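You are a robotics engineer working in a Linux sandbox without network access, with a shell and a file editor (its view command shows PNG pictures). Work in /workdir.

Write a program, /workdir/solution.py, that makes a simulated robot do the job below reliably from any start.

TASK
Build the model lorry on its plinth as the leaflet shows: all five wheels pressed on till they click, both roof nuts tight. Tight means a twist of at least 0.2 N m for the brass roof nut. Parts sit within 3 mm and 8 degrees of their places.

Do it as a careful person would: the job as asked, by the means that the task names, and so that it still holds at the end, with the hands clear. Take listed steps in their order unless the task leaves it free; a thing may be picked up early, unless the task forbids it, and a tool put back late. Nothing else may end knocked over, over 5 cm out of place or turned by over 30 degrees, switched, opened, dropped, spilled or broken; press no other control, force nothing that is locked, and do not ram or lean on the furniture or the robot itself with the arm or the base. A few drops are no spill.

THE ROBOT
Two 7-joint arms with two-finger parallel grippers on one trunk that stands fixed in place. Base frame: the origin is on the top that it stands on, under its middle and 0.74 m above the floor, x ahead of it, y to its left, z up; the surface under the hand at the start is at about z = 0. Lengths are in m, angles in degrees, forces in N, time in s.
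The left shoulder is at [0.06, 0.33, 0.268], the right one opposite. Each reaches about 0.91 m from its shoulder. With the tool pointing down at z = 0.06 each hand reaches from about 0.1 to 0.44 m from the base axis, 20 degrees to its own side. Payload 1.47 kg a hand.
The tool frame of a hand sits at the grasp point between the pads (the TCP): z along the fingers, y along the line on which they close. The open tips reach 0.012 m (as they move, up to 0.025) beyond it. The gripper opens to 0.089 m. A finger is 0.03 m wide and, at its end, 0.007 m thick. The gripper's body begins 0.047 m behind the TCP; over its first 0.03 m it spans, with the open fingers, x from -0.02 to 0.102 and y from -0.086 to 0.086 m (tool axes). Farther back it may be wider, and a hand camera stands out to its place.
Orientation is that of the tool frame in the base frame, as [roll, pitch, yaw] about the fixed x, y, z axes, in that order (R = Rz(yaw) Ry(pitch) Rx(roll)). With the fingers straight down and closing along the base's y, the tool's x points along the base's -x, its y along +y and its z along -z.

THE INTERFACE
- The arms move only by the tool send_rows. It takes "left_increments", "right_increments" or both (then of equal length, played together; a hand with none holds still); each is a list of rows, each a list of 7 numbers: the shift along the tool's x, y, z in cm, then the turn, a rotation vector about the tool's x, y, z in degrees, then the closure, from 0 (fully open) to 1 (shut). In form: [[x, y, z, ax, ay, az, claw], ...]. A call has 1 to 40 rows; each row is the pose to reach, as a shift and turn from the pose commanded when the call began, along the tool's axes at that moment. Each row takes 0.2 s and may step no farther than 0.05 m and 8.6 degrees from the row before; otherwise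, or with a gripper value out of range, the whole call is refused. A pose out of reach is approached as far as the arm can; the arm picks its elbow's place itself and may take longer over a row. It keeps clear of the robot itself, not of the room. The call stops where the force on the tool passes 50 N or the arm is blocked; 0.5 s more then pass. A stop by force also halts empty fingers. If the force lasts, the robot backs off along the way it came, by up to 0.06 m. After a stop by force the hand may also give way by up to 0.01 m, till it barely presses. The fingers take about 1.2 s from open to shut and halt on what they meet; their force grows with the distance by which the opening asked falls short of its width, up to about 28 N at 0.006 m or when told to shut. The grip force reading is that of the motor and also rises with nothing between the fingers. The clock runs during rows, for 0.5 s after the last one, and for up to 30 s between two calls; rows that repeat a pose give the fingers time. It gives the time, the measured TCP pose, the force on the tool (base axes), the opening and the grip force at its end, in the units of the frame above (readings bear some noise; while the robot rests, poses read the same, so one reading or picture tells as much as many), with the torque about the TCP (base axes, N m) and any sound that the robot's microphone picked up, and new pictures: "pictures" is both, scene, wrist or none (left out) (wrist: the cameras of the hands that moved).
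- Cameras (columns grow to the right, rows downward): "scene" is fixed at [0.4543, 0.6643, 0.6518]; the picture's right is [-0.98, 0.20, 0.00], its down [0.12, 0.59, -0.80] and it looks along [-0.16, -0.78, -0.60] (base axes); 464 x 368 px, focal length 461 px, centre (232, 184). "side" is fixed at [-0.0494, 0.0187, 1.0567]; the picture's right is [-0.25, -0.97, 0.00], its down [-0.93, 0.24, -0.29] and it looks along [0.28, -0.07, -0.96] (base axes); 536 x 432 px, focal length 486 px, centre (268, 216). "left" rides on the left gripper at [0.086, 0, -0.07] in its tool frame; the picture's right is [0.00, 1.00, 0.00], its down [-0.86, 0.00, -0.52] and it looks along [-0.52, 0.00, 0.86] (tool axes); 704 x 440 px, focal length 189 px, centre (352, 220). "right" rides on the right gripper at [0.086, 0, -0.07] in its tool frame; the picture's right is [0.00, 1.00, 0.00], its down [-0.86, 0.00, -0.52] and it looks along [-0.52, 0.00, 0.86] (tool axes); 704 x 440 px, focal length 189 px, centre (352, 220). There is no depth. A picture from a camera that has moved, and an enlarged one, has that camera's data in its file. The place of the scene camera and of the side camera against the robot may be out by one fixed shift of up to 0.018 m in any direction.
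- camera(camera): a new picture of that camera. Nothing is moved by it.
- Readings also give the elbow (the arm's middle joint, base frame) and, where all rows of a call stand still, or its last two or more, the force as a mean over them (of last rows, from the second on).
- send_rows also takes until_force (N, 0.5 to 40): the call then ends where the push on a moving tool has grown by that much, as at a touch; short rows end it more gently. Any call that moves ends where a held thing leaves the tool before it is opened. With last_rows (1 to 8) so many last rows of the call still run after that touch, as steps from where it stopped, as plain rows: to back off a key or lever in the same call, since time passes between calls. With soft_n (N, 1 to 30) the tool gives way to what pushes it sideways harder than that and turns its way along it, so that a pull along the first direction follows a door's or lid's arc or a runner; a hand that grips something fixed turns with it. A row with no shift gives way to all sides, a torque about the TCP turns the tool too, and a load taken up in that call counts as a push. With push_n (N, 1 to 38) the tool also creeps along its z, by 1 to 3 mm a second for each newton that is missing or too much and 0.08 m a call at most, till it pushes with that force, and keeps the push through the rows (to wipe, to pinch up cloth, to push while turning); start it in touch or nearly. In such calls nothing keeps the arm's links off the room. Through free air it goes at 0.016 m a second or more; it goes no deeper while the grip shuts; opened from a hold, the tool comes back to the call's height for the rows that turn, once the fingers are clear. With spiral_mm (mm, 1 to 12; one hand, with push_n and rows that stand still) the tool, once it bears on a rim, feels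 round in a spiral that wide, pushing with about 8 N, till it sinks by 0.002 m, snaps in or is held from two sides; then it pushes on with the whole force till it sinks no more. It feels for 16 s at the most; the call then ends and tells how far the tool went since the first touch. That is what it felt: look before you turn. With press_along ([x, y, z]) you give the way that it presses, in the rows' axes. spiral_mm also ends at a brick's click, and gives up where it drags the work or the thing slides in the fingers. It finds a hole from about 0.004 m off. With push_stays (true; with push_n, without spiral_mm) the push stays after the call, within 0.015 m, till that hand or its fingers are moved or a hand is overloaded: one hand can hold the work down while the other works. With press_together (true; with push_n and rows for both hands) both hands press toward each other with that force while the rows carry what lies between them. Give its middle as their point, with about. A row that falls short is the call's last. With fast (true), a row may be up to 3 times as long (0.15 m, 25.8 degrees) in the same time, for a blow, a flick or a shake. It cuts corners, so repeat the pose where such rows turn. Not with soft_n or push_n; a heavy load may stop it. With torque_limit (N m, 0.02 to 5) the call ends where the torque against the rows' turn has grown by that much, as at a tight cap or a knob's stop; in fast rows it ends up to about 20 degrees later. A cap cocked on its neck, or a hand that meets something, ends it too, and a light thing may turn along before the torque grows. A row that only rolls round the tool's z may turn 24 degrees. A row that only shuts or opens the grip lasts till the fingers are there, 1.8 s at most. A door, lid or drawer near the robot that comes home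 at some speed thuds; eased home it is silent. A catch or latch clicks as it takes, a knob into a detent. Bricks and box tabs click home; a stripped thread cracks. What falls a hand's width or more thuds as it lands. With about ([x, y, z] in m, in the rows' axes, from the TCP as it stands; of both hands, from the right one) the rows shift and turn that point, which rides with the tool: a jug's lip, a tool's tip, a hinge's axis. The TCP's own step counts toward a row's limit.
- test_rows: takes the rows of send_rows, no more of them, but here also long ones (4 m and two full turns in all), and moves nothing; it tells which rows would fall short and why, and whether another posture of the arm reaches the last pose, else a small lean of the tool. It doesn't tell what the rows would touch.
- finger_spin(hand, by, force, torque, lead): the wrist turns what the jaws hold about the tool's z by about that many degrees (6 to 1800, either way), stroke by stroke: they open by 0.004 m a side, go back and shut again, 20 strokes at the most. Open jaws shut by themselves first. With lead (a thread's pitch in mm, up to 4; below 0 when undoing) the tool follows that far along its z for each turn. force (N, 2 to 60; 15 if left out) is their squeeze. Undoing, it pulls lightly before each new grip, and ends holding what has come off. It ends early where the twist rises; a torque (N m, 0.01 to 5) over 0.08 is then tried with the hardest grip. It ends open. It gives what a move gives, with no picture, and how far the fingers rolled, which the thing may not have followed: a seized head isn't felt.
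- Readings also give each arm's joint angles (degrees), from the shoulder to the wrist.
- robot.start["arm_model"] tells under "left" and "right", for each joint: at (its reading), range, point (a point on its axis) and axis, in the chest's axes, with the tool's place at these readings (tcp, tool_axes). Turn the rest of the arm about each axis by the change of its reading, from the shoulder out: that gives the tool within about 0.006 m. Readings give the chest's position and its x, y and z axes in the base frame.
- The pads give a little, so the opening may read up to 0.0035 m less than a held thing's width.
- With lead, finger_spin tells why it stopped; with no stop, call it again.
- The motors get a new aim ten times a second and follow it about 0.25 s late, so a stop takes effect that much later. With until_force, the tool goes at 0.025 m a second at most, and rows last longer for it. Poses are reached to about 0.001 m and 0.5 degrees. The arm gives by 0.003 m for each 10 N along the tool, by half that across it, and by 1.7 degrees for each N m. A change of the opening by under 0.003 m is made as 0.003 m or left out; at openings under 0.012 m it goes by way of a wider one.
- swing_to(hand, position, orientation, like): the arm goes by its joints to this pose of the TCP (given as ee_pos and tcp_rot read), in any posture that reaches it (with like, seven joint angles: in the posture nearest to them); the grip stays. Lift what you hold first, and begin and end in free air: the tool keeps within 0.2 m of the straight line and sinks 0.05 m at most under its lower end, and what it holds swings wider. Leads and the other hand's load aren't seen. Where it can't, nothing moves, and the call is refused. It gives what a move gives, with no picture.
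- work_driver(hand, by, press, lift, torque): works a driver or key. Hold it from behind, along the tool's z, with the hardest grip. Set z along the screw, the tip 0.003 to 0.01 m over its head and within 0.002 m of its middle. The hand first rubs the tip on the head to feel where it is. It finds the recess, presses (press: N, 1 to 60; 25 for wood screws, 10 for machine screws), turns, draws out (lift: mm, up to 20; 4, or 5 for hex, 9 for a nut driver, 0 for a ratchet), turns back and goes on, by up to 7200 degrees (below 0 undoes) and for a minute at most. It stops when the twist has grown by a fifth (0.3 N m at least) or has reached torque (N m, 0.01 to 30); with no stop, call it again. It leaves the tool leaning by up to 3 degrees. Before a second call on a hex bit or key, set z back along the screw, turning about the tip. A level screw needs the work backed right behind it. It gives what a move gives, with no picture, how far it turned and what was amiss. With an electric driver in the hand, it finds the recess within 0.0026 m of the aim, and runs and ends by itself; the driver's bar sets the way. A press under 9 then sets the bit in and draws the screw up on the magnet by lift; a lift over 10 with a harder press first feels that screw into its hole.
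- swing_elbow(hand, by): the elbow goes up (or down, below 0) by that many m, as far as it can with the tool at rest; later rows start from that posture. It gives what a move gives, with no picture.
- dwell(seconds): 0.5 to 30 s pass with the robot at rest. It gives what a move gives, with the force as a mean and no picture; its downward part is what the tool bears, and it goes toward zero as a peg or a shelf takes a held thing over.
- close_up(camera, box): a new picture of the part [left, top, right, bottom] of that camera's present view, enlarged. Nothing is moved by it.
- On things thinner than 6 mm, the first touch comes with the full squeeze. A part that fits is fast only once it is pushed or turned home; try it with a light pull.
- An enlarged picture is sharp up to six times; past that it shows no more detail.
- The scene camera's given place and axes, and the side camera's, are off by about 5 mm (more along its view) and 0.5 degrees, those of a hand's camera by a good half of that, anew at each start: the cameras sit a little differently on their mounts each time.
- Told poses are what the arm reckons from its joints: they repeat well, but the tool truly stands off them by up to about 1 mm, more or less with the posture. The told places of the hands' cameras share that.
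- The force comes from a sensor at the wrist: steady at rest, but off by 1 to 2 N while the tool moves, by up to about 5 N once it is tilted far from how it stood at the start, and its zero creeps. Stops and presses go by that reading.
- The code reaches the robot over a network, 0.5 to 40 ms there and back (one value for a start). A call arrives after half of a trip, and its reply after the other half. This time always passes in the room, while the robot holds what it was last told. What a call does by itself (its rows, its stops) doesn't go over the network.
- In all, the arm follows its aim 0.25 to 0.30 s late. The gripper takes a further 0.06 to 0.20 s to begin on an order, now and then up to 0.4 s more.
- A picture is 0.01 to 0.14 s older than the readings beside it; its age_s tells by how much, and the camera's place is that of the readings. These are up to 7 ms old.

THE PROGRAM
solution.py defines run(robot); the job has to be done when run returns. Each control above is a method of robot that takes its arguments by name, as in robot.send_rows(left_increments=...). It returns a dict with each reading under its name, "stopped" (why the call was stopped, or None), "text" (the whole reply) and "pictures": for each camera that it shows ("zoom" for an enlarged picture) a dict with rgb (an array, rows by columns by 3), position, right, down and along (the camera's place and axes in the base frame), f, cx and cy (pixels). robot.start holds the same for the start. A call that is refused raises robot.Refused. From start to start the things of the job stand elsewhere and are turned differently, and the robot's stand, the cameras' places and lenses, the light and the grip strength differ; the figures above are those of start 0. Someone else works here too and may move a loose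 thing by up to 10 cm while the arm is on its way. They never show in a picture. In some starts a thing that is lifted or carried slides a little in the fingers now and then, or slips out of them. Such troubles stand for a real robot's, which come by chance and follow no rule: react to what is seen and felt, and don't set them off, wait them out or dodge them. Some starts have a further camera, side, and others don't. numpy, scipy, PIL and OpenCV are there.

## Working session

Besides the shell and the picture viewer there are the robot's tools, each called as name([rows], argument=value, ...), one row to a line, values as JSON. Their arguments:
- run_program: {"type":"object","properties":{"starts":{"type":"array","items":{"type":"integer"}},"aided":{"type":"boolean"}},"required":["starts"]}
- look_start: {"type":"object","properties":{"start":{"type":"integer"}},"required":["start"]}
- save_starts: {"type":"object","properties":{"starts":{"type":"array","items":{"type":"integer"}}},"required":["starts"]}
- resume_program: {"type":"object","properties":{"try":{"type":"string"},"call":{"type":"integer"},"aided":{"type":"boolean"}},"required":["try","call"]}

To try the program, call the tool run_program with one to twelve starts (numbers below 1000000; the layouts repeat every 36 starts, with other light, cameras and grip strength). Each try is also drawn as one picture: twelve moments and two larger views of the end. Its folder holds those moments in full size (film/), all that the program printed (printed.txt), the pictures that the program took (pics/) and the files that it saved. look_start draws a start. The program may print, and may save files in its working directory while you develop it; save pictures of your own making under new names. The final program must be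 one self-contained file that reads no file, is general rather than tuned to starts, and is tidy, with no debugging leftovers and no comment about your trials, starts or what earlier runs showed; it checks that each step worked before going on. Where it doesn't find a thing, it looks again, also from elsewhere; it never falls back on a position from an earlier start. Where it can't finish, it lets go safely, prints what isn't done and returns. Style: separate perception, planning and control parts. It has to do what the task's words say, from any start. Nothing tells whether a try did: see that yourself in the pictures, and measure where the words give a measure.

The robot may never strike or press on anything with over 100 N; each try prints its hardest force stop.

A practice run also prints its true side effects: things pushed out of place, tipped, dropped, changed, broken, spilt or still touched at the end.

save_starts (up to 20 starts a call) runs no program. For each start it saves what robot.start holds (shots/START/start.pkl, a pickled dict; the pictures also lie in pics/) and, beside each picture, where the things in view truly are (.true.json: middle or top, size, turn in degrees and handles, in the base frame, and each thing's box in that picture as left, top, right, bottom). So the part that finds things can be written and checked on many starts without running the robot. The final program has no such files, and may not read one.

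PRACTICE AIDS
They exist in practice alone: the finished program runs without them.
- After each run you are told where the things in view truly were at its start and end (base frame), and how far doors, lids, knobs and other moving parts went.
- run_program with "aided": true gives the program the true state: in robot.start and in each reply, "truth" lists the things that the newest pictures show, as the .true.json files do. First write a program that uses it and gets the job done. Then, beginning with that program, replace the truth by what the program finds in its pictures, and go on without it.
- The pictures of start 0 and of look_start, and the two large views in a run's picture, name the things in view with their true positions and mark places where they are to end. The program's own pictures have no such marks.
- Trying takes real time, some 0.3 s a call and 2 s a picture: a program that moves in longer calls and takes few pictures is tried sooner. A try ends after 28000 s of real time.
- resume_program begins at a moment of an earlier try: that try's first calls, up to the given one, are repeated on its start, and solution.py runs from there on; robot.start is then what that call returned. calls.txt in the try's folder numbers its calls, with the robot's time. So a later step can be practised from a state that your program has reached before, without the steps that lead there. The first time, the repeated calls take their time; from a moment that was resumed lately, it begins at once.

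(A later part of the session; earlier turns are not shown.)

```bash
cd /workdir && cat src/c1_edges.py src/c2_search.py src/c3_room.py src/c4_bench.py
```

```text
# ======================================================================================
# Perception
# ======================================================================================

EDGE_BIAS = 0.25 * MM


class View:
    """A picture with the pose of its camera (x right, y down, z along), the hand in it and what blocks it."""

    def __init__(self, rgb, camera, focal, centre, hand):
        self.rgb = rgb
        self.camera = camera
        self.focal = focal
        self.centre = np.asarray(centre, float)
        self.hand = hand
        self.blockers = []
        self.size = np.array(rgb.shape[1::-1])
        self.tone = np.log(rgb.astype(np.float32) + 25)

    def project(self, points):
        local = carry(inverse(self.camera), points)
        depth = np.maximum(local[..., 2:], 1e-3)
        return self.centre + self.focal * local[..., :2] / depth

    def inside(self, pixels, border=0):
        return ((pixels >= border) & (pixels <= self.size - 1 - border)).all(-1)

    def rays(self, pixels):
        flat = (np.asarray(pixels, float) - self.centre) / self.focal
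        return np.concatenate([flat, np.ones(flat.shape[:-1] + (1,))], -1) @ self.camera[:3, :3].T

    def on_level(self, pixels, height):
        rays = self.rays(pixels)
        return self.camera[:3, 3] + rays * (height - self.camera[2, 3]) / np.minimum(rays[..., 2:], -1e-6)

    def pixel_size(self, point):
        return carry(inverse(self.camera), point)[2] / self.focal

    @cached_property
    def fingers(self):
        """Which pixels the hand itself may take up."""
        return self.covered([self.hand], 3 * MM)

    @cached_property
    def against_table(self):
        """How each pixel differs from the green table top in hue, in richness and in light."""
        tone = np.log(cv2.GaussianBlur(self.rgb.astype(np.float32), (0, 0), 1.0) + 4)
        light = tone[..., 1]
        tint = light[..., None] - tone[..., ::2]
        samples, levels = tint[::3, ::3].reshape(-1, 2), light[::3, ::3].ravel()
        greenish = (samples.sum(1) > 0.24) & (levels > 3.4) & ~self.fingers[::3, ::3].ravel()
        green = np.array([0.21, 0.17])
        for width in (0.1, 0.07, 0.05, 0.04, 0.04):
            weights = greenish * np.exp(-0.5 * ((samples - green) ** 2).sum(1) / width**2) + 1e-12
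            green = weights @ samples / weights.sum()
        tint = tint - green
        return tint @ unit(green[::-1] * [1, -1]), tint @ unit(green), light - weights @ levels / weights.sum()

    @cached_property
    def bare(self):
        """Which pixels show the bare table top."""
        hue, richness, light = self.against_table
        stray = np.hypot(hue / 0.075, richness / np.where(richness > 0, 0.16, 0.11))
        return ndimage.binary_opening((stray < 1) & (light > -1.2) & (light < 0.55), np.ones((3, 3)))

    @cached_property
    def filled(self):
        """Which pixels show anything but the table top, small holes in things included."""
        return ndimage.binary_fill_holes(~self.bare)

    def brassy(self, mask):
        hue, richness, light = self.against_table
        return np.mean(((richness - hue > 0.35) | (light > 0.4))[mask]) > 0.4

    @cached_property
    def open_table(self):
        """The wide, even stretches of bare table top: no look-alike with an edge round it counts."""
        hue, _, light = self.against_table
        even = (np.abs(hue) < 0.05) & (ndimage.gaussian_gradient_magnitude(light, 0.8) < 0.035)
        labels, _ = ndimage.label(ndimage.binary_opening(self.bare & even, np.ones((3, 3))))
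        return ndimage.binary_dilation((labels > 0) & (np.bincount(labels.ravel())[labels] > 2500)) & self.bare

    def silhouette(self, shape, where, shrink=1):
        """The pixels that a shape covers, in a picture made smaller by a whole factor."""
        canvas = np.zeros((self.size[::-1] + shrink - 1) // shrink, np.uint8)
        pixels = np.clip(self.project(carry(where, shape.corners)) / shrink, -4000, 4000)
        for hull in np.split(np.rint(pixels * 16).astype(np.int32), np.cumsum([len(h) for h in shape.hulls])[:-1]):
            cv2.fillConvexPoly(canvas, cv2.convexHull(hull), 1, shift=4)
        return canvas.astype(bool)

    def covered(self, drawn, margin):
        """The pixels that some shapes cover or come near to."""
        mask = np.zeros(self.size[::-1], np.uint8)
        for shape, where in drawn:
            width = 1 + 2 * int(np.ceil(margin / max(self.pixel_size(where[:3, 3]), 0.15 * MM)))
            mask |= cv2.dilate(self.silhouette(shape, where).astype(np.uint8), np.ones((width, width), np.uint8))
        return mask > 0

    def core(self, shape, where, margin):
        """The pixels well within a shape's silhouette."""
        width = 1 + 2 * int(np.ceil(margin / max(self.pixel_size(where[:3, 3]), 0.15 * MM)))
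        return cv2.erode(self.silhouette(shape, where).astype(np.uint8), np.ones((width, width), np.uint8)) > 0

    def missing(self, shape, where):
        """The share of a shape's silhouette in which the bare table top shows instead."""
        core = self.core(shape, where, 1.5 * MM)
        return np.count_nonzero(core & ~self.filled & ~self.fingers) / max(np.count_nonzero(core), 1)

    def blocked(self, points):
        hidden = np.zeros(len(points), bool)
        for shape, where, skin in self.blockers:
            back = inverse(where)
            hidden |= shape.hides(carry(back, points), carry(back, self.camera[:3, 3]), skin)
        return hidden

    def edges(self, shape, where):
        """The visible edge points of a shape (own frame), their pixels and their normals in the picture."""
        eye = carry(inverse(where), self.camera[:3, 3])
        points, tangents = shape.outline(eye)
        steep = np.abs((unit(eye - points) * tangents).sum(1)) > 0.97
        keep = self.inside(self.project(carry(where, points)), 3) & ~steep
        points, tangents = points[keep], tangents[keep]
        keep = ~shape.hides(points, eye) & ~self.blocked(carry(where, points))
        points, tangents = points[keep], tangents[keep]
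        pixels = self.project(carry(where, points))
        along = unit(self.project(carry(where, points + 0.1 * MM * tangents)) - pixels)
        return points, pixels, along[:, ::-1] * [1, -1]

    def contrast(self, pixels, normals, reach):
        """The steps in colour met along each normal within reach pixels: offsets and strengths (0 to 1)."""
        offsets = np.arange(-reach - 4, reach + 5)
        along = normals[:, ::-1] * [-1, 1]
        profile = 0
        for slide in (-1.5, 0, 1.5):
            spots = (pixels + slide * along)[:, None] + offsets[:, None] * normals[:, None]
            profile = profile + cv2.remap(self.tone, spots.astype(np.float32), None, cv2.INTER_LINEAR,
                                          borderMode=cv2.BORDER_REPLICATE) / 3
        slope = np.linalg.norm(ndimage.gaussian_filter1d(profile, 0.9, axis=1, order=1), axis=2)[:, 3:-3]
        before, middle, after = slope[:, :-2], slope[:, 1:-1], slope[:, 2:]
        peak = (middle >= before) & (middle > after)
        nudge = 0.5 * (before - after) / np.minimum(before - 2 * middle + after, -1e-9)
        return offsets[4:-4] + np.where(peak, nudge, 0), np.where(peak, middle**2 / (middle**2 + 0.04**2), 0)


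@dataclass
class Fit:
    """A fitted pose and the share of the shape's edges that the picture bears out."""
    pose: np.ndarray
    support: float


def fit_edges(view, shape, guess, spread, reach, axes=np.eye(3), start=None):
    """Fit a shape's pose to the edges in a view.

    spread tells how far the pose may be off the guess, as shifts along the axes and turns about them;
    reach is how far edges are sought from the start, which is the guess unless another is given.
    """
    whiten = np.kron(np.eye(2), axes.T @ guess[:3, :3]) / np.maximum(spread, 1e-6)[:, None]
    prior = whiten.T @ whiten
    where = guess if start is None else start
    for narrowing in (1.0, 0.4, 0.0):
        points, pixels, normals = view.edges(shape, where)
        if len(points) < 12:
            return Fit(guess, 0.0)
        width = np.clip(narrowing * reach / view.pixel_size(carry(where, points.mean(0))), 2.5, 80)
        offsets, strengths = view.contrast(pixels, normals, int(width) + 1)
        moved = [view.project(carry(where @ from_twist(step), points)) for step in 1e-5 * np.eye(6)]
        slopes = ((np.array(moved) - pixels) * normals).sum(2).T / 1e-5
        so_far, step, index = to_twist(inverse(guess) @ where), np.zeros(6), np.arange(len(slopes))
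        for sigma in np.maximum(width * np.geomspace(0.6, 0.25, 8), 0.8):
            votes = strengths * np.exp(-0.5 * ((offsets - (slopes @ step)[:, None]) / sigma) ** 2)
            best = votes.argmax(1)
            pull = slopes.T * votes[index, best] / (2 * sigma) ** 2
            step = np.linalg.solve(pull @ slopes + prior, pull @ offsets[index, best] - prior @ so_far)
        where = where @ from_twist(step)
    return Fit(where, float(votes.max(1).mean()))


def track(view, shape, guess, spread, axes=np.eye(3), reach=3 * MM, enough=0.7):
    """The best fit near a guess; unless the first one is good enough, others are begun where the guess is in doubt."""
    best = fit_edges(view, shape, guess, spread, reach, axes)
    doubts = spread * np.repeat([1, shape.radius], 3) / reach
    for count, index, sign in itertools.product((1, 2), np.argsort(-doubts), (-1, 1)):
        if best.support < enough and doubts[index] > 0.8 * count:
            twist = np.eye(6)[index] * sign * count * 1.3 * spread / doubts
            start = guess @ from_twist(np.kron(np.eye(2), guess[:3, :3].T @ axes) @ twist)
            best = max(best, fit_edges(view, shape, guess, spread, reach, axes, start), key=lambda fit: fit.support)
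    again = fit_edges(view, shape, guess, spread, MM, axes, best.pose)
    return again if again.support > 0.9 * best.support else best


def settle_depth(view, shape, guess, fitted, spread, axes):
    """Slide a fitted pose along the line of sight, where one picture tells little, to agree with the guess."""
    middle = carry(fitted, shape.middle)
    sight = middle - view.camera[:3, 3]
    doubt = np.linalg.norm(sight) * EDGE_BIAS / shape.radius
    along, off = unit(sight) @ axes / spread[:3], (middle - carry(guess, shape.middle)) @ axes / spread[:3]
    return shifted(fitted, -unit(sight) * (along @ off) / (along @ along + doubt**-2))


def find_mount(view, tool, opening):
    """How the camera truly sits on the hand, from where it sees the fingers."""
    spread = np.array([4 * MM, 4 * MM, 4 * MM, 0.2 * DEG, 0.2 * DEG, 0.2 * DEG])
    view.blockers = []
    fit = track(view, draw_finger_edges(opening), tool, spread, tool[:3, :3], 3.5 * MM, enough=0.9)
    return Fit(inverse(fit.pose) @ view.camera, fit.support)


ON_TABLE = np.array([5 * MM, 5 * MM, 0.5 * MM, 0.1 * DEG, 0.1 * DEG, 8 * DEG])


def find_patches(view, hidden):
    """The whole patches in a view that stand out from the table top, less thin cords and what is hidden."""
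    scale = view.pixel_size(view.on_level(view.size / 2, 0))
    brush = cv2.getStructuringElement(cv2.MORPH_ELLIPSE, (1 + 2 * int(np.clip(3.2 * MM / scale, 2, 12)),) * 2)
    solid = ~view.bare & ~hidden
    holes, _ = ndimage.label(~solid)
    solid |= (np.bincount(holes.ravel()) * scale**2 < (9 * MM) ** 2)[holes]
    labels, count = ndimage.label(cv2.morphologyEx(solid.astype(np.uint8), cv2.MORPH_OPEN, brush))
    cut = np.r_[labels[0], labels[-1], labels[:, 0], labels[:, -1]]
    return [labels == label for label in range(1, count + 1) if label not in cut]


def centroid(mask):
    moments = cv2.moments(mask.astype(np.uint8))
    return np.array([moments["m10"], moments["m01"]]) / max(moments["m00"], 1)


def overlap(first, second):
    return np.count_nonzero(first & second) / max(np.count_nonzero(first | second), 1)


def match_outline(view, patch, hidden, shape, rest, shrink=3):
    """The places and turns on the table at which a shape, resting in a given way, covers a patch best."""
    small, seen = patch[::shrink, ::shrink], ~hidden[::shrink, ::shrink]
    middle = carry(rest, shape.middle)
    spot = view.on_level(centroid(patch), middle[2])
    yaws = np.linspace(0, 2 * np.pi, int(np.clip(shape.radius / MM, 24, 90)), endpoint=False)
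    poses, scores = [], []
    for yaw in yaws:
        where = pose(spot, turn(Z, yaw)) @ pose(-middle) @ rest
        drawn = view.silhouette(shape, where, shrink) & seen
        if not 0.3 < drawn.sum() / max(small.sum(), 1) < 3:
            return []
        poses.append(shifted(where, spot - view.on_level(centroid(drawn) * shrink, middle[2])))
        scores.append(overlap(view.silhouette(shape, poses[-1], shrink) & seen, small))
    scores = np.array(scores)
    peaks = (scores >= ndimage.maximum_filter1d(scores, len(yaws) // 8, mode="wrap")) & (scores > 0.55)
    return [poses[index] for index in np.argsort(-scores) if peaks[index]][:4]


def recognise(view, patch, hidden, shape, rests):
    """The pose at which a shape explains a patch best, scored by its edges and by its silhouette."""
    def judge(guess, enough):
        fit = track(view, shape, guess, ON_TABLE, reach=max(4 * MM, 0.06 * shape.radius), enough=enough)
        fit.pose = slid(guess, fit.pose)
        drawn = view.silhouette(shape, fit.pose)
        shown = drawn.any() and np.mean(hidden[drawn]) < 0.25
        return Fit(fit.pose, shown * fit.support * overlap(drawn & ~hidden, patch) ** 2)

    fits = [judge(guess, 0) for rest in rests for guess in match_outline(view, patch, hidden, shape, rest)]
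    fits += [judge(fit.pose, 0.7) for fit in fits if fit.support > 0.25 and shape.radius > 0.06]
    return max(fits, key=lambda fit: fit.support, default=Fit(np.eye(4), 0.0))


class Room:
    """What stands round the kit, as a map of heights that every glimpse of bare table cuts down."""

    CELL = 0.0125
    CORNER = np.array([-0.45, -1.25, 0.0])
    CELLS = (120, 184, 72)
    TALLEST = 0.28

    def __init__(self):
        self.spots = self.CORNER + np.moveaxis(np.indices(self.CELLS[:2] + (1,)), 0, -1)[:, :, 0] * self.CELL
        self.heights = np.full(self.CELLS[:2], self.TALLEST)
        self.field = None

    def carve(self, view, free):
        """Lower the map under every ray that ends on one of the free pixels."""
        for level in np.arange(0, self.TALLEST, self.CELL):
            points = self.spots + level * Z
            seen = cv2.remap(free.astype(np.uint8), view.project(points).astype(np.float32), None, cv2.INTER_NEAREST)
            seen = (seen > 0) & (unit(points - view.camera[:3, 3])[..., 2] < -0.4)
            self.heights[seen] = np.minimum(self.heights[seen], level)

    def clear(self, points, margin):
        """Take off the map a thing that is known better, given points all over it."""
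        outline = cv2.convexHull(np.rint((points - self.CORNER)[:, 1::-1] / self.CELL).astype(np.int32))
        footprint = cv2.fillConvexPoly(np.zeros(self.CELLS[:2], np.uint8), outline, 1)
        self.heights[ndimage.distance_transform_edt(footprint == 0) * self.CELL <= margin] = 0

    def top(self):
        """The table top's cells, and those behind it where the robot stands; beyond them are the walls."""
        labels, _ = ndimage.label(self.heights == 0)
        sizes = np.bincount(labels.ravel())
        cells = np.argwhere((labels > 0) & (sizes[labels] > 60))
        cells = np.vstack([cells, cells * [0, 1]])[:, ::-1].astype(np.int32)
        return cv2.fillConvexPoly(np.zeros(self.CELLS[:2], np.uint8), cv2.convexHull(cells), 1) > 0

    def settle(self):
        """Work out how far each place is from the room. Where the robot stands there is nothing but the robot."""
        robot = np.linalg.norm(self.spots[:, :, None] - FEET, axis=-1).min(-1) < 0.1
        heights = np.where(robot | (self.spots[..., 0] < 0.03), 0, ndimage.grey_opening(self.heights, 2))
        heights = np.where(self.top(), heights, np.inf)
        solid = np.arange(self.CELLS[2]) * self.CELL < heights[..., None] - 1e-6
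        self.field = (ndimage.distance_transform_edt(~solid) - 0.5) * self.CELL

    def open_spots(self, radius):
        """Spots before the robot with the table top seen for so far round them, and room for a hand above."""
        inside = ndimage.distance_transform_edt((self.heights == 0) & self.top()) * self.CELL
        roomy = (inside > radius) & (self.clearance(self.spots + 0.1 * Z) > 0.11) & (self.spots[..., 0] > 0.1 + radius)
        return self.spots[roomy]

    def clearance(self, points):
        if self.field is None:
            return np.full(points.shape[:-1], 1.0)
        cells = np.moveaxis((points - self.CORNER) / self.CELL, -1, 0)
        return ndimage.map_coordinates(self.field, cells, order=1, mode="nearest")


# How far a pose may be off what is known of it: shifts and turns.
LOOSE = np.array([4 * MM, 4 * MM, 0.6 * MM, 0.4 * DEG, 0.4 * DEG, 5 * DEG])
SEATED = np.array([1.5 * MM, 1.5 * MM, 2.5 * MM, 2 * DEG, 2 * DEG, 3 * DEG])
IN_HAND = np.array([0.7 * MM, 0.4 * MM, 3 * MM, 0.5 * DEG, 1.5 * DEG, 0.5 * DEG])
SLIPPED = np.array([3 * MM, 0.4 * MM, 6 * MM, 1 * DEG, 12 * DEG, 1 * DEG])


class Bench:
    """All that is known of the kit and of the room."""

    def __init__(self):
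        self.things = [Thing(kind) for kind in KIT]
        self.room = Room()
        self.chassis = self.all(CHASSIS)[0]
        for slot in SLOTS:
            self.things.append(Thing(slot.kind))
            self.things[-1].put(slot.pose(), self.bearer(slot))

    def all(self, kind):
        return [thing for thing in self.things if thing.kind is kind]

    @property
    def lost(self):
        return [thing for thing in self.things if thing.mounting is None]

    @property
    def placed(self):
        return [thing for thing in self.things if thing.root.mounting is not None]

    @property
    def standing(self):
        return [thing for thing in self.placed if thing.bearer is None]

    def bearer(self, place):
        return self.all(place.bearer)[0] if place.bearer else None

    def where(self, place, out=0.0):
        return self.bearer(place).pose @ place.pose(out) if place.bearer else place.pose(out)

    def goal(self, place, part, out=0.0):
        """A part's pose so far out of a place, turned as little as can be from how it is now."""
        goals = self.where(place, out) @ part.kind.twins
        return goals[np.einsum("nij,ij->n", goals[:, :3, :3], part.pose[:3, :3]).argmax()]

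    def misfit(self, place, part):
        """How far a part is out along the way into a place, how far off that way, and how far turned."""
        goal = self.goal(place, part)
        way = unit(self.where(place, 1.0)[:3, 3] - goal[:3, 3])
        shift = part.pose[:3, 3] - goal[:3, 3]
        tilt = np.arccos(np.clip(goal[:3, 2] @ part.pose[:3, 2], -1, 1))
        return shift @ way, np.linalg.norm(np.cross(shift, way)), tilt if part.kind.turns > 2 else gap(goal, part.pose)[1]

    def occupant(self, place):
        """The part that sits in a place, or that waits there to be made fast."""
        for part in self.bearer(place).load:
            if part.kind is place.kind:
                out, aside, turned = self.misfit(place, part)
                if out < (2.8 + 2 * place.short) * MM and aside < 2.8 * MM and turned < (7 + 1.5 * place.short) * DEG:
                    return part
        return None

    def level(self):
        for thing in self.standing:
            thing.pose = thing.kind.levelled(thing.pose)

    def drawn(self, without=()):
        return [(thing.kind.shape, thing.pose) for thing in self.placed if thing not in without]

    def surface(self, near, without=(), within=0.16):
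        """Points all over the things round a point."""
        points = np.vstack([np.zeros((0, 3))] + [carry(where, shape.surface) for shape, where in self.drawn(without)
                                                 if np.linalg.norm(where[:3, 3] - near) < within + 2 * shape.radius])
        return points[np.linalg.norm(points - near, axis=1) < within]

    def _stage(self, view, thing):
        """Tell a view what may hide a thing from it."""
        view.blockers = [(*view.hand, -1.5 * MM)] + [
            (shape, where, 0.5 * MM) for shape, where in self.drawn([thing])
            if np.linalg.norm(where[:3, 3] - thing.pose[:3, 3]) < 0.06 + shape.radius + thing.kind.shape.radius]

    def measure(self, view, thing, spread, axes=np.eye(3), needed=0.4):
        """Bring a thing's pose up to date from a view. Tells whether it was found near where it was taken to be."""
        self._stage(view, thing)
        guess = thing.pose if thing.bearer else thing.kind.levelled(thing.pose)
        fit = track(view, thing.kind.shape, guess, spread, axes)
        missing = view.missing(thing.kind.shape, fit.pose)
        fit.pose = settle_depth(view, thing.kind.shape, guess, fit.pose, spread, axes)
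        trace("measure", thing, fit, missing)
        if fit.support < needed or missing > 0.002 / thing.kind.shape.radius + 0.02:
            return False
        thing.pose = fit.pose
        return True

    def forget_moved(self, view):
        """Give up the poses of things where a wide view shows the bare table instead. Tells which."""
        moved = []
        for thing in self.standing:
            core = view.core(thing.whole, thing.pose, 5 * MM)
            if np.count_nonzero(core & view.open_table) > max(0.015 * np.count_nonzero(core), 12):
                trace("forgot", thing.kind.name)
                thing.mark()
                thing.lose()
                moved.append(thing)
        return moved

    def strangers(self, view):
        """For each patch of a wide view that may be a part not yet known, points on the table that frame it."""
        frames = []
        for patch in find_patches(view, view.covered(self.drawn() + [view.hand], 4 * MM)):
            pixels = np.argwhere(patch)[:, ::-1]
            middle, size = (pixels.min(0) + pixels.max(0)) / 2, np.ptp(pixels, axis=0)
            spot = view.on_level(middle, 0.01)
            extent = size.max() * view.pixel_size(spot)
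            if 0.012 < extent < 0.45 and unit(spot - view.camera[:3, 3])[2] < -0.55:
                frames.append(view.camera[:3, 3] + view.rays(middle + np.outer([-1, 1], 0.62 * size + 5)))
        return frames

    def explains(self, view, point):
        """Whether a known thing covers the pixel of a point."""
        column, row = np.rint(view.project(point)).astype(int)
        return view.covered(self.drawn(), 2 * MM)[row, column]

    def identify(self, view):
        """Give a pose to each lost thing that a close view shows. One that has been lost since the start is upright."""
        view.blockers = [(*view.hand, -1.5 * MM)]
        hidden = view.covered(self.drawn() + [view.hand], 3 * MM)
        for patch in find_patches(view, hidden):
            patch = ndimage.binary_fill_holes(patch)
            if patch.sum() * view.pixel_size(view.on_level(centroid(patch), 0)) ** 2 < (12 * MM) ** 2:
                continue
            fits = {}
            for kind, thing in {thing.kind: thing for thing in self.lost}.items():
                if kind.brass in (None, view.brassy(patch)):
                    upright = thing.last_seen is None or kind in (CHASSIS, WHEEL_RACK, BOARD_RACK)
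                    fits[thing] = recognise(view, patch, hidden, thing.whole, kind.rests[:1] if upright else kind.rests)
            best = max(fits, key=lambda thing: fits[thing].support, default=None)
            trace("identify", fits)
            if best and fits[best].support > 0.42:
                best.put(fits[best].pose)

    def map_room(self, view):
        self.room.carve(view, view.open_table | view.covered(self.drawn(), 5 * MM) & ~view.covered([view.hand], 0))
        for thing in self.standing:
            self.room.clear(carry(thing.pose, thing.whole.corners), 0.025)


def trace(*details):
    pass
```

```bash
cd /workdir && cat src/d1_kinematics.py src/d2_reach.py
```

```text
# ======================================================================================
# Planning
# ======================================================================================

TRAVEL_LEVEL = 0.21
LOOKOUT_LEVEL = 0.34
FLIGHT_FLOOR = 0.17
HOVER = 0.055


class Chain:
    """An arm's chain of joints, for whole arrays of postures at once."""

    # Ways to hold the arm, by how the wrist is turned: each a typical posture and the joint that stays as it is there.
    # The elbow out to a side gets round obstacles and the wrist's stop; the wrist turned over gets nearer to the foot.
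    STYLES = {0: tuple(((0, -10 - abs(swing) / 4, swing, 115, 0, 75, 0), 2) for swing in (0, 40, -40)),
              1: (((0, -10, 0, 135, 163, -50, 0), 4),), -1: (((0, -10, 0, 135, -163, -50, 0), 4),)}
    TUCKED = {0: (0, -28, 0, 122, 0, 86), 1: (62, -24, -44, 122, 163, -77), -1: (-62, -24, 44, 122, -163, -77)}
    PARKED = np.array([0, -30, 0, 80, 0, 60, 0]) * DEG
    STRETCHED_ELBOW = 30 * DEG

    def __init__(self, start, side):
        model = start["arm_model"][side]
        chest = np.array(start["chest position"])
        self.zero = np.array(model["at"]) * DEG
        self.limits = np.array(model["range"]).T * DEG
        self.limits[0, 3] = self.STRETCHED_ELBOW
        self.points = np.array(model["point"]) + chest
        self.axes = unit(np.array(model["axis"]))
        self.tool = pose(np.array(model["tcp"]) + chest, straighten(np.transpose(model["tool_axes"])))
        self.foot = self.points[0] * [1, 1, 0]
        self.column = np.array([(*self.foot[:2], level, radius) for level, radius in (
            (0, 0.066), (0.04, 0.06), (0.08, 0.06), (0.12, 0.062), (0.17, 0.085), (0.22, 0.103), (0.28, 0.11))])

    def forward(self, postures):
        """The tool's poses, and the points and axes of the joints."""
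        rotations, shifts = np.tile(np.eye(3), (len(postures), 1, 1)), np.zeros((len(postures), 3))
        points, axes = [], []
        for point, axis, angles in zip(self.points, self.axes, (postures - self.zero).T[..., None, None]):
            points.append(rotations @ point + shifts)
            axes.append(rotations @ axis)
            cross = np.cross(np.eye(3), axis)
            rotations = rotations @ (np.eye(3) + np.sin(angles) * cross + (1 - np.cos(angles)) * (cross @ cross))
            shifts = points[-1] - rotations @ point
        frames = np.tile(np.eye(4), (len(postures), 1, 1))
        frames[:, :3, :3], frames[:, :3, 3] = rotations, shifts
        return frames @ self.tool, np.stack(points, 1), np.stack(axes, 1)

    def solve(self, tools, style):
        """Postures in one style for tool poses, and how far each keeps from the joints' limits."""
        tools = np.asarray(tools)
        postures = np.tile(np.multiply(style[0], DEG), (len(tools), 1))
        seeds = self.forward(postures)[0]
        have, want = (where[:, :2, 3] - self.foot[:2] for where in (seeds, tools))
        postures[:, 0] = wrap(np.arctan2(want[:, 1], want[:, 0]) - np.arctan2(have[:, 1], have[:, 0]))
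        seeds, _, axes = self.forward(postures)
        roll = Rotation.from_matrix(tools[:, :3, :3] @ seeds[:, :3, :3].transpose(0, 2, 1)).as_rotvec()
        postures[:, 6] = (roll * axes[:, 6]).sum(1)
        free = np.arange(7) != style[1]
        for _ in range(25):
            reached, points, axes = self.forward(postures)
            turns = Rotation.from_matrix(tools[:, :3, :3] @ reached[:, :3, :3].transpose(0, 2, 1)).as_rotvec()
            misses = np.c_[tools[:, :3, 3] - reached[:, :3, 3], turns]
            if np.abs(misses).max() < 1e-5:
                break
            slopes = np.concatenate([np.cross(axes, reached[:, None, :3, 3] - points), axes], 2)[:, free]
            steps = np.linalg.solve(slopes @ slopes.transpose(0, 2, 1) + 1e-5 * np.eye(6), slopes @ misses[..., None])
            postures[:, free] += steps[..., 0] / np.maximum(1, np.abs(steps).max(1) / 0.35)
        postures[:, 6] = wrap(postures[:, 6])
        room = np.minimum(postures - self.limits[0], self.limits[1] - postures).min(1)
        return postures, np.where(np.abs(misses).max(1) < 1e-4, room, -np.inf)

    @staticmethod
    def wrist(posture):
        """Which way the wrist is turned over, if at all. That cannot change while the hand carries something."""
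        return int(np.sign(posture[4])) if abs(posture[4]) > np.pi / 2 else 0

    def tucked(self, posture):
        """The hand drawn in and up on its present bearing, with its roll kept."""
        x, y, _ = self.forward(posture[None])[0][0, :3, 3] - self.foot
        return np.r_[np.multiply(self.TUCKED[self.wrist(posture)], DEG), posture[6]] + np.arctan2(y, x) * np.eye(7)[0]

    def parked(self, posture, loaded):
        """Up and out of the way; with a load the hand stays the way up that it is."""
        return np.r_[self.tucked(posture)[:6] if loaded else self.PARKED[:6], np.clip(posture[6], -2.5, 2.5)]

    def balls(self, postures):
        """Balls that cover the moving arm: their centres for each posture, their radii, and how many lie inboard."""
        tools, points, axes = self.forward(postures)
        upper = [points[:, 0] + share * (points[:, 2] - points[:, 0]) for share in (0.35, 0.7)] + [points[:, 3]]
        fore = [points[:, 4] - back * axes[:, 4] for back in (0.28, 0.21, 0.14, 0.07, 0)]
        hand = HAND_BALLS[:, :3] @ tools[:, :3, :3].transpose(0, 2, 1) + tools[:, None, :3, 3]
        radii = np.r_[0.07, 0.06, 0.08, 0.055, 0.05, 0.045, 0.045, 0.05, HAND_BALLS[:, 3]]
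        return np.concatenate([np.stack(upper + fore, 1), hand], 1), radii, 6


def hovering(tool):
    return raised(tool, min(tool[2, 3] + HOVER, TRAVEL_LEVEL))


def skyline(points, cell=1.5 * MM):
    """The highest of the points over each spot."""
    points = points[np.argsort(-points[:, 2])]
    return points[np.unique(np.floor(points[:, :2] / cell) @ [1e4, 1], return_index=True)[1]]


def crowding(tool, opening, points):
    """The cost of bringing the hand straight down among some points: none with room to spare, infinite with none."""
    hand, back = draw_hand(round(opening, 4), with_camera=True), inverse(tool)
    corners = carry(tool, hand.corners).reshape(-1, 8, 3)
    lowest = corners[..., 2].min()
    if lowest < 1.3 * MM:
        return np.inf
    low, high = corners.min(1).T[..., None] - 4 * MM, corners.max(1).T[..., None] + 4 * MM
    x, y, z = np.ascontiguousarray(points.T)
    near = ((z > low[2]) & (x > low[0]) & (x < high[0]) & (y > low[1]) & (y < high[1])).any(0)
    local, below = carry(back, points[near]), carry(back, tool[:3, 3] - 100 * Z)
    for skin, cost in ((3 * MM, 0.0), (1.3 * MM, 0.25)):
        if not len(local) or not len(local := local[hand.hides(local, below, -skin)]):
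            return cost + 0.1 * (lowest < 2.4 * MM)
    return np.inf


@dataclass(eq=False)
class Stand:
    """An arm's way to a tool pose: from a gate at travel level to a hover, and straight down from there.

    above is the posture at the gate; sweep is how far the hand can roll on, once it is there.
    """
    arm: "Arm"
    tool: np.ndarray
    gate: np.ndarray
    above: np.ndarray
    cost: float
    sweep: float = 0.0


def cheapest(options):
    return min(filter(None, options), key=lambda option: option.cost, default=None)


def with_sweeps(stands):
    """Of one arm's stands all round an upright axis, those from which the hand can roll on for long."""
    kept = []
    for stand in stands:
        alike = [other.above[6] for other in stands if np.abs(other.above - stand.above)[:6].max() < 3 * DEG]
        for ahead in sorted(np.subtract(alike, stand.above[6])):
            if 0 < ahead - stand.sweep < 20 * DEG:
                stand.sweep = ahead
        if stand.sweep > 130 * DEG:
            stand.cost += 0.5 * max(290 * DEG - stand.sweep, 0)
            kept.append(stand)
    return kept


class Reach:
    """Finds postures and routes that keep an arm clear of the room and of the rest of the robot."""

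    JOINT_ROOM = 4 * DEG
    CLEARANCE = 4 * MM
    RETREATS = (0.0, 0.06, 0.12)

    def __init__(self, bench, arms):
        self.bench = bench
        self.arms = arms
        self.shunned = []

    def other(self, arm):
        return next(each for each in self.arms if each is not arm)

    def modes(self):
        """Each arm with each way of turning its wrist, and what it costs to take to that."""
        return sorted(((0.15 * rank + 0.6 * abs(wrist), arm, wrist) for rank, arm in enumerate(self.arms)
                       for wrist in Chain.STYLES), key=lambda mode: mode[0])

    def clearance(self, arm, postures, other_posture=Chain.PARKED):
        """How far the arm keeps, in each posture, from the room and from the rest of the robot."""
        other = self.other(arm).chain
        centres, radii, inboard = arm.chain.balls(postures)
        other_centres, other_radii, _ = other.balls(other_posture[None])
        body = np.vstack([POLE_BALLS, other.column, np.c_[other_centres[0], other_radii]])
        gaps = self.bench.room.clearance(centres) - radii
        for balls, first in ((body, 0), (arm.chain.column, inboard)):
            apart = np.linalg.norm(centres[:, first:, None] - balls[:, :3], axis=-1) - balls[:, 3]
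            gaps[:, first:] = np.minimum(gaps[:, first:], apart.min(-1) - radii[first:])
        return gaps.min(1)

    def _strain(self, arm, paths, style):
        """For each path of tool poses, the posture at its end and how near to its limits the arm comes on it."""
        postures, room = arm.chain.solve(np.reshape(paths, (-1, 4, 4)), style)
        clearance = self.clearance(arm, postures).reshape(len(paths), -1).min(1)
        postures, room = postures.reshape(len(paths), -1, 7), room.reshape(len(paths), -1).min(1)
        sound = (room > self.JOINT_ROOM) & (clearance > self.CLEARANCE) & (np.ptp(postures[..., 6], axis=1) < 2)
        strain = 0.7 * (1 - np.clip(room / (20 * DEG), 0, 1)) + 1 - np.minimum(clearance / 0.04, 1)
        return postures[:, -1], np.where(sound, strain, np.inf)

    def _approach(self, tool, retreat):
        """The poses from a hover up to a gate that lies so far back from the nearest of the robot's feet."""
        away = min(((tool[:3, 3] - foot) * [1, 1, 0] for foot in FEET), key=np.linalg.norm)
        hover, gate = hovering(tool), shifted(raised(tool, TRAVEL_LEVEL), retreat * unit(away))
        return hover, (hover + gate) / 2, gate

    def _passes(self, midway):
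        return crowding(shifted(midway, -0.04 * Z), 0.06, self.bench.surface(midway[:3, 3])) < np.inf

    def stands(self, arm, wrist, tools):
        """For each of some tool poses the arm's best stand, or None."""
        found = [None] * len(tools)
        in_range = [index for index, tool in enumerate(tools) if np.linalg.norm(tool[:3, 3] - arm.chain.foot) < 0.92]
        for rank, style in enumerate(Chain.STYLES[wrist]):
            wanted = [index for index in in_range if not found[index] or found[index].cost > 0.7]
            low = dict(zip(wanted, self._strain(arm, [tools[index] for index in wanted], style)[1])) if wanted else {}
            for retreat in self.RETREATS:
                paths = {index: self._approach(tools[index], retreat) for index in low if low[index] < np.inf}
                if not paths:
                    break
                for index, above, strain in zip(paths, *self._strain(arm, list(paths.values()), style)):
                    if strain < np.inf and (not retreat or self._passes(paths[index][1])):
                        cost = max(strain, low.pop(index)) + 0.2 * bool(rank) + 2 * retreat
                        stand = Stand(arm, tools[index], paths[index][-1], above, cost)
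                        found[index] = cheapest([found[index], stand])
        for stand in filter(None, found):
            stand.cost += self._misgiving(stand) + 0.02 * abs(stand.above[6] - arm.posture[6])
        return found

    def _misgiving(self, stand):
        """What speaks against a stand because others like it have led nowhere."""
        return sum(0.8 for bad in self.shunned if bad.arm is stand.arm and np.abs(bad.above - stand.above).max() < 25 * DEG)

    def best_stand(self, tools, opening, points, turning=False, modes=None):
        """The best stand of either arm at any of some tool poses, with the hand coming down among some points."""
        fitting = [(tool, cost) for tool in tools if (cost := crowding(tool, opening, points)) < np.inf]
        best = None
        for surcharge, arm, wrist in modes or self.modes():
            if not best or surcharge < best.cost:
                stands = self.stands(arm, wrist, [tool for tool, _ in fitting])
                for stand, (_, cost) in zip(stands, fitting):
                    if stand:
                        stand.cost += cost + surcharge
                stands = list(filter(None, stands))
                best = cheapest([best, *(with_sweeps(stands) if turning else stands)])
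        return best

    def lookouts(self, spot):
        """Stands from which a hand's camera has a spot of the table and its surroundings in view."""
        for arm in sorted(self.arms, key=lambda arm: bool(arm.held) + abs(np.linalg.norm(spot - arm.chain.foot) - 0.35)):
            x, y, _ = spot - arm.chain.foot
            bearing = np.arctan2(y, x)
            position = arm.chain.foot + np.clip(np.hypot(x, y), 0.24, 0.55) * turn(Z, bearing) @ X + LOOKOUT_LEVEL * Z
            yaws = bearing + (-1 if arm.posture[6] > 0 else 1) * np.array([90, 0, -90]) * DEG
            wrist = Chain.wrist(arm.posture) if arm.held else 0
            yield from filter(None, self.stands(arm, wrist, [pose(position, hand_down(yaw)) for yaw in yaws]))

    def routes(self, arm, goal):
        """Chains of postures that lead an arm to a goal through free air, the shortest first."""
        def ways_out(posture):
            tool, tucked = arm.chain.forward(posture[None])[0][0], arm.chain.tucked(posture)
            lifted, room = arm.chain.solve([raised(tool, LOOKOUT_LEVEL)], Chain.STYLES[Chain.wrist(posture)][0])
            ways = [[], [tucked], [np.r_[tucked[:6], 0]]]
            return ways + ([[lifted[0]], [lifted[0], tucked]] if room[0] > 0 else [])

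        chains = [np.array([arm.posture, *out, *back[::-1], goal])
                  for out, back in itertools.product(ways_out(arm.posture), ways_out(goal))]
        for chain in sorted(chains, key=lambda chain: (np.abs(np.diff(chain, axis=0)).max(1) + 0.3).sum()):
            path = np.vstack([np.linspace(first, last, 4 + int(np.abs(last - first).max() / (4 * DEG)))
                              for first, last in zip(chain, chain[1:])])
            centres, radii, _ = arm.chain.balls(path)
            lowest = (centres[..., 2] - radii).min(1)
            clearance = self.clearance(arm, path, self.other(arm).posture)
            if (clearance.min() > min(0.02, clearance[0] - 2 * MM, clearance[-1] - 2 * MM)
                    and lowest.min() > min(FLIGHT_FLOOR, lowest[0] - 5 * MM, lowest[-1] - 5 * MM)):
                yield [leg for first, last in zip(chain, chain[1:]) for leg in self._legs(arm, first, last)]

    def _legs(self, arm, first, last):
        """A move by the joints, cut into pieces in which the tool keeps near to a straight line."""
        places = arm.chain.forward(np.linspace(first, last, 9))[0][:, :3, 3]
        if np.linalg.norm(places - np.linspace(places[0], places[-1], 9), axis=1).max() < 0.12:
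            return [last]
        return self._legs(arm, first, (first + last) / 2) + self._legs(arm, (first + last) / 2, last)
```

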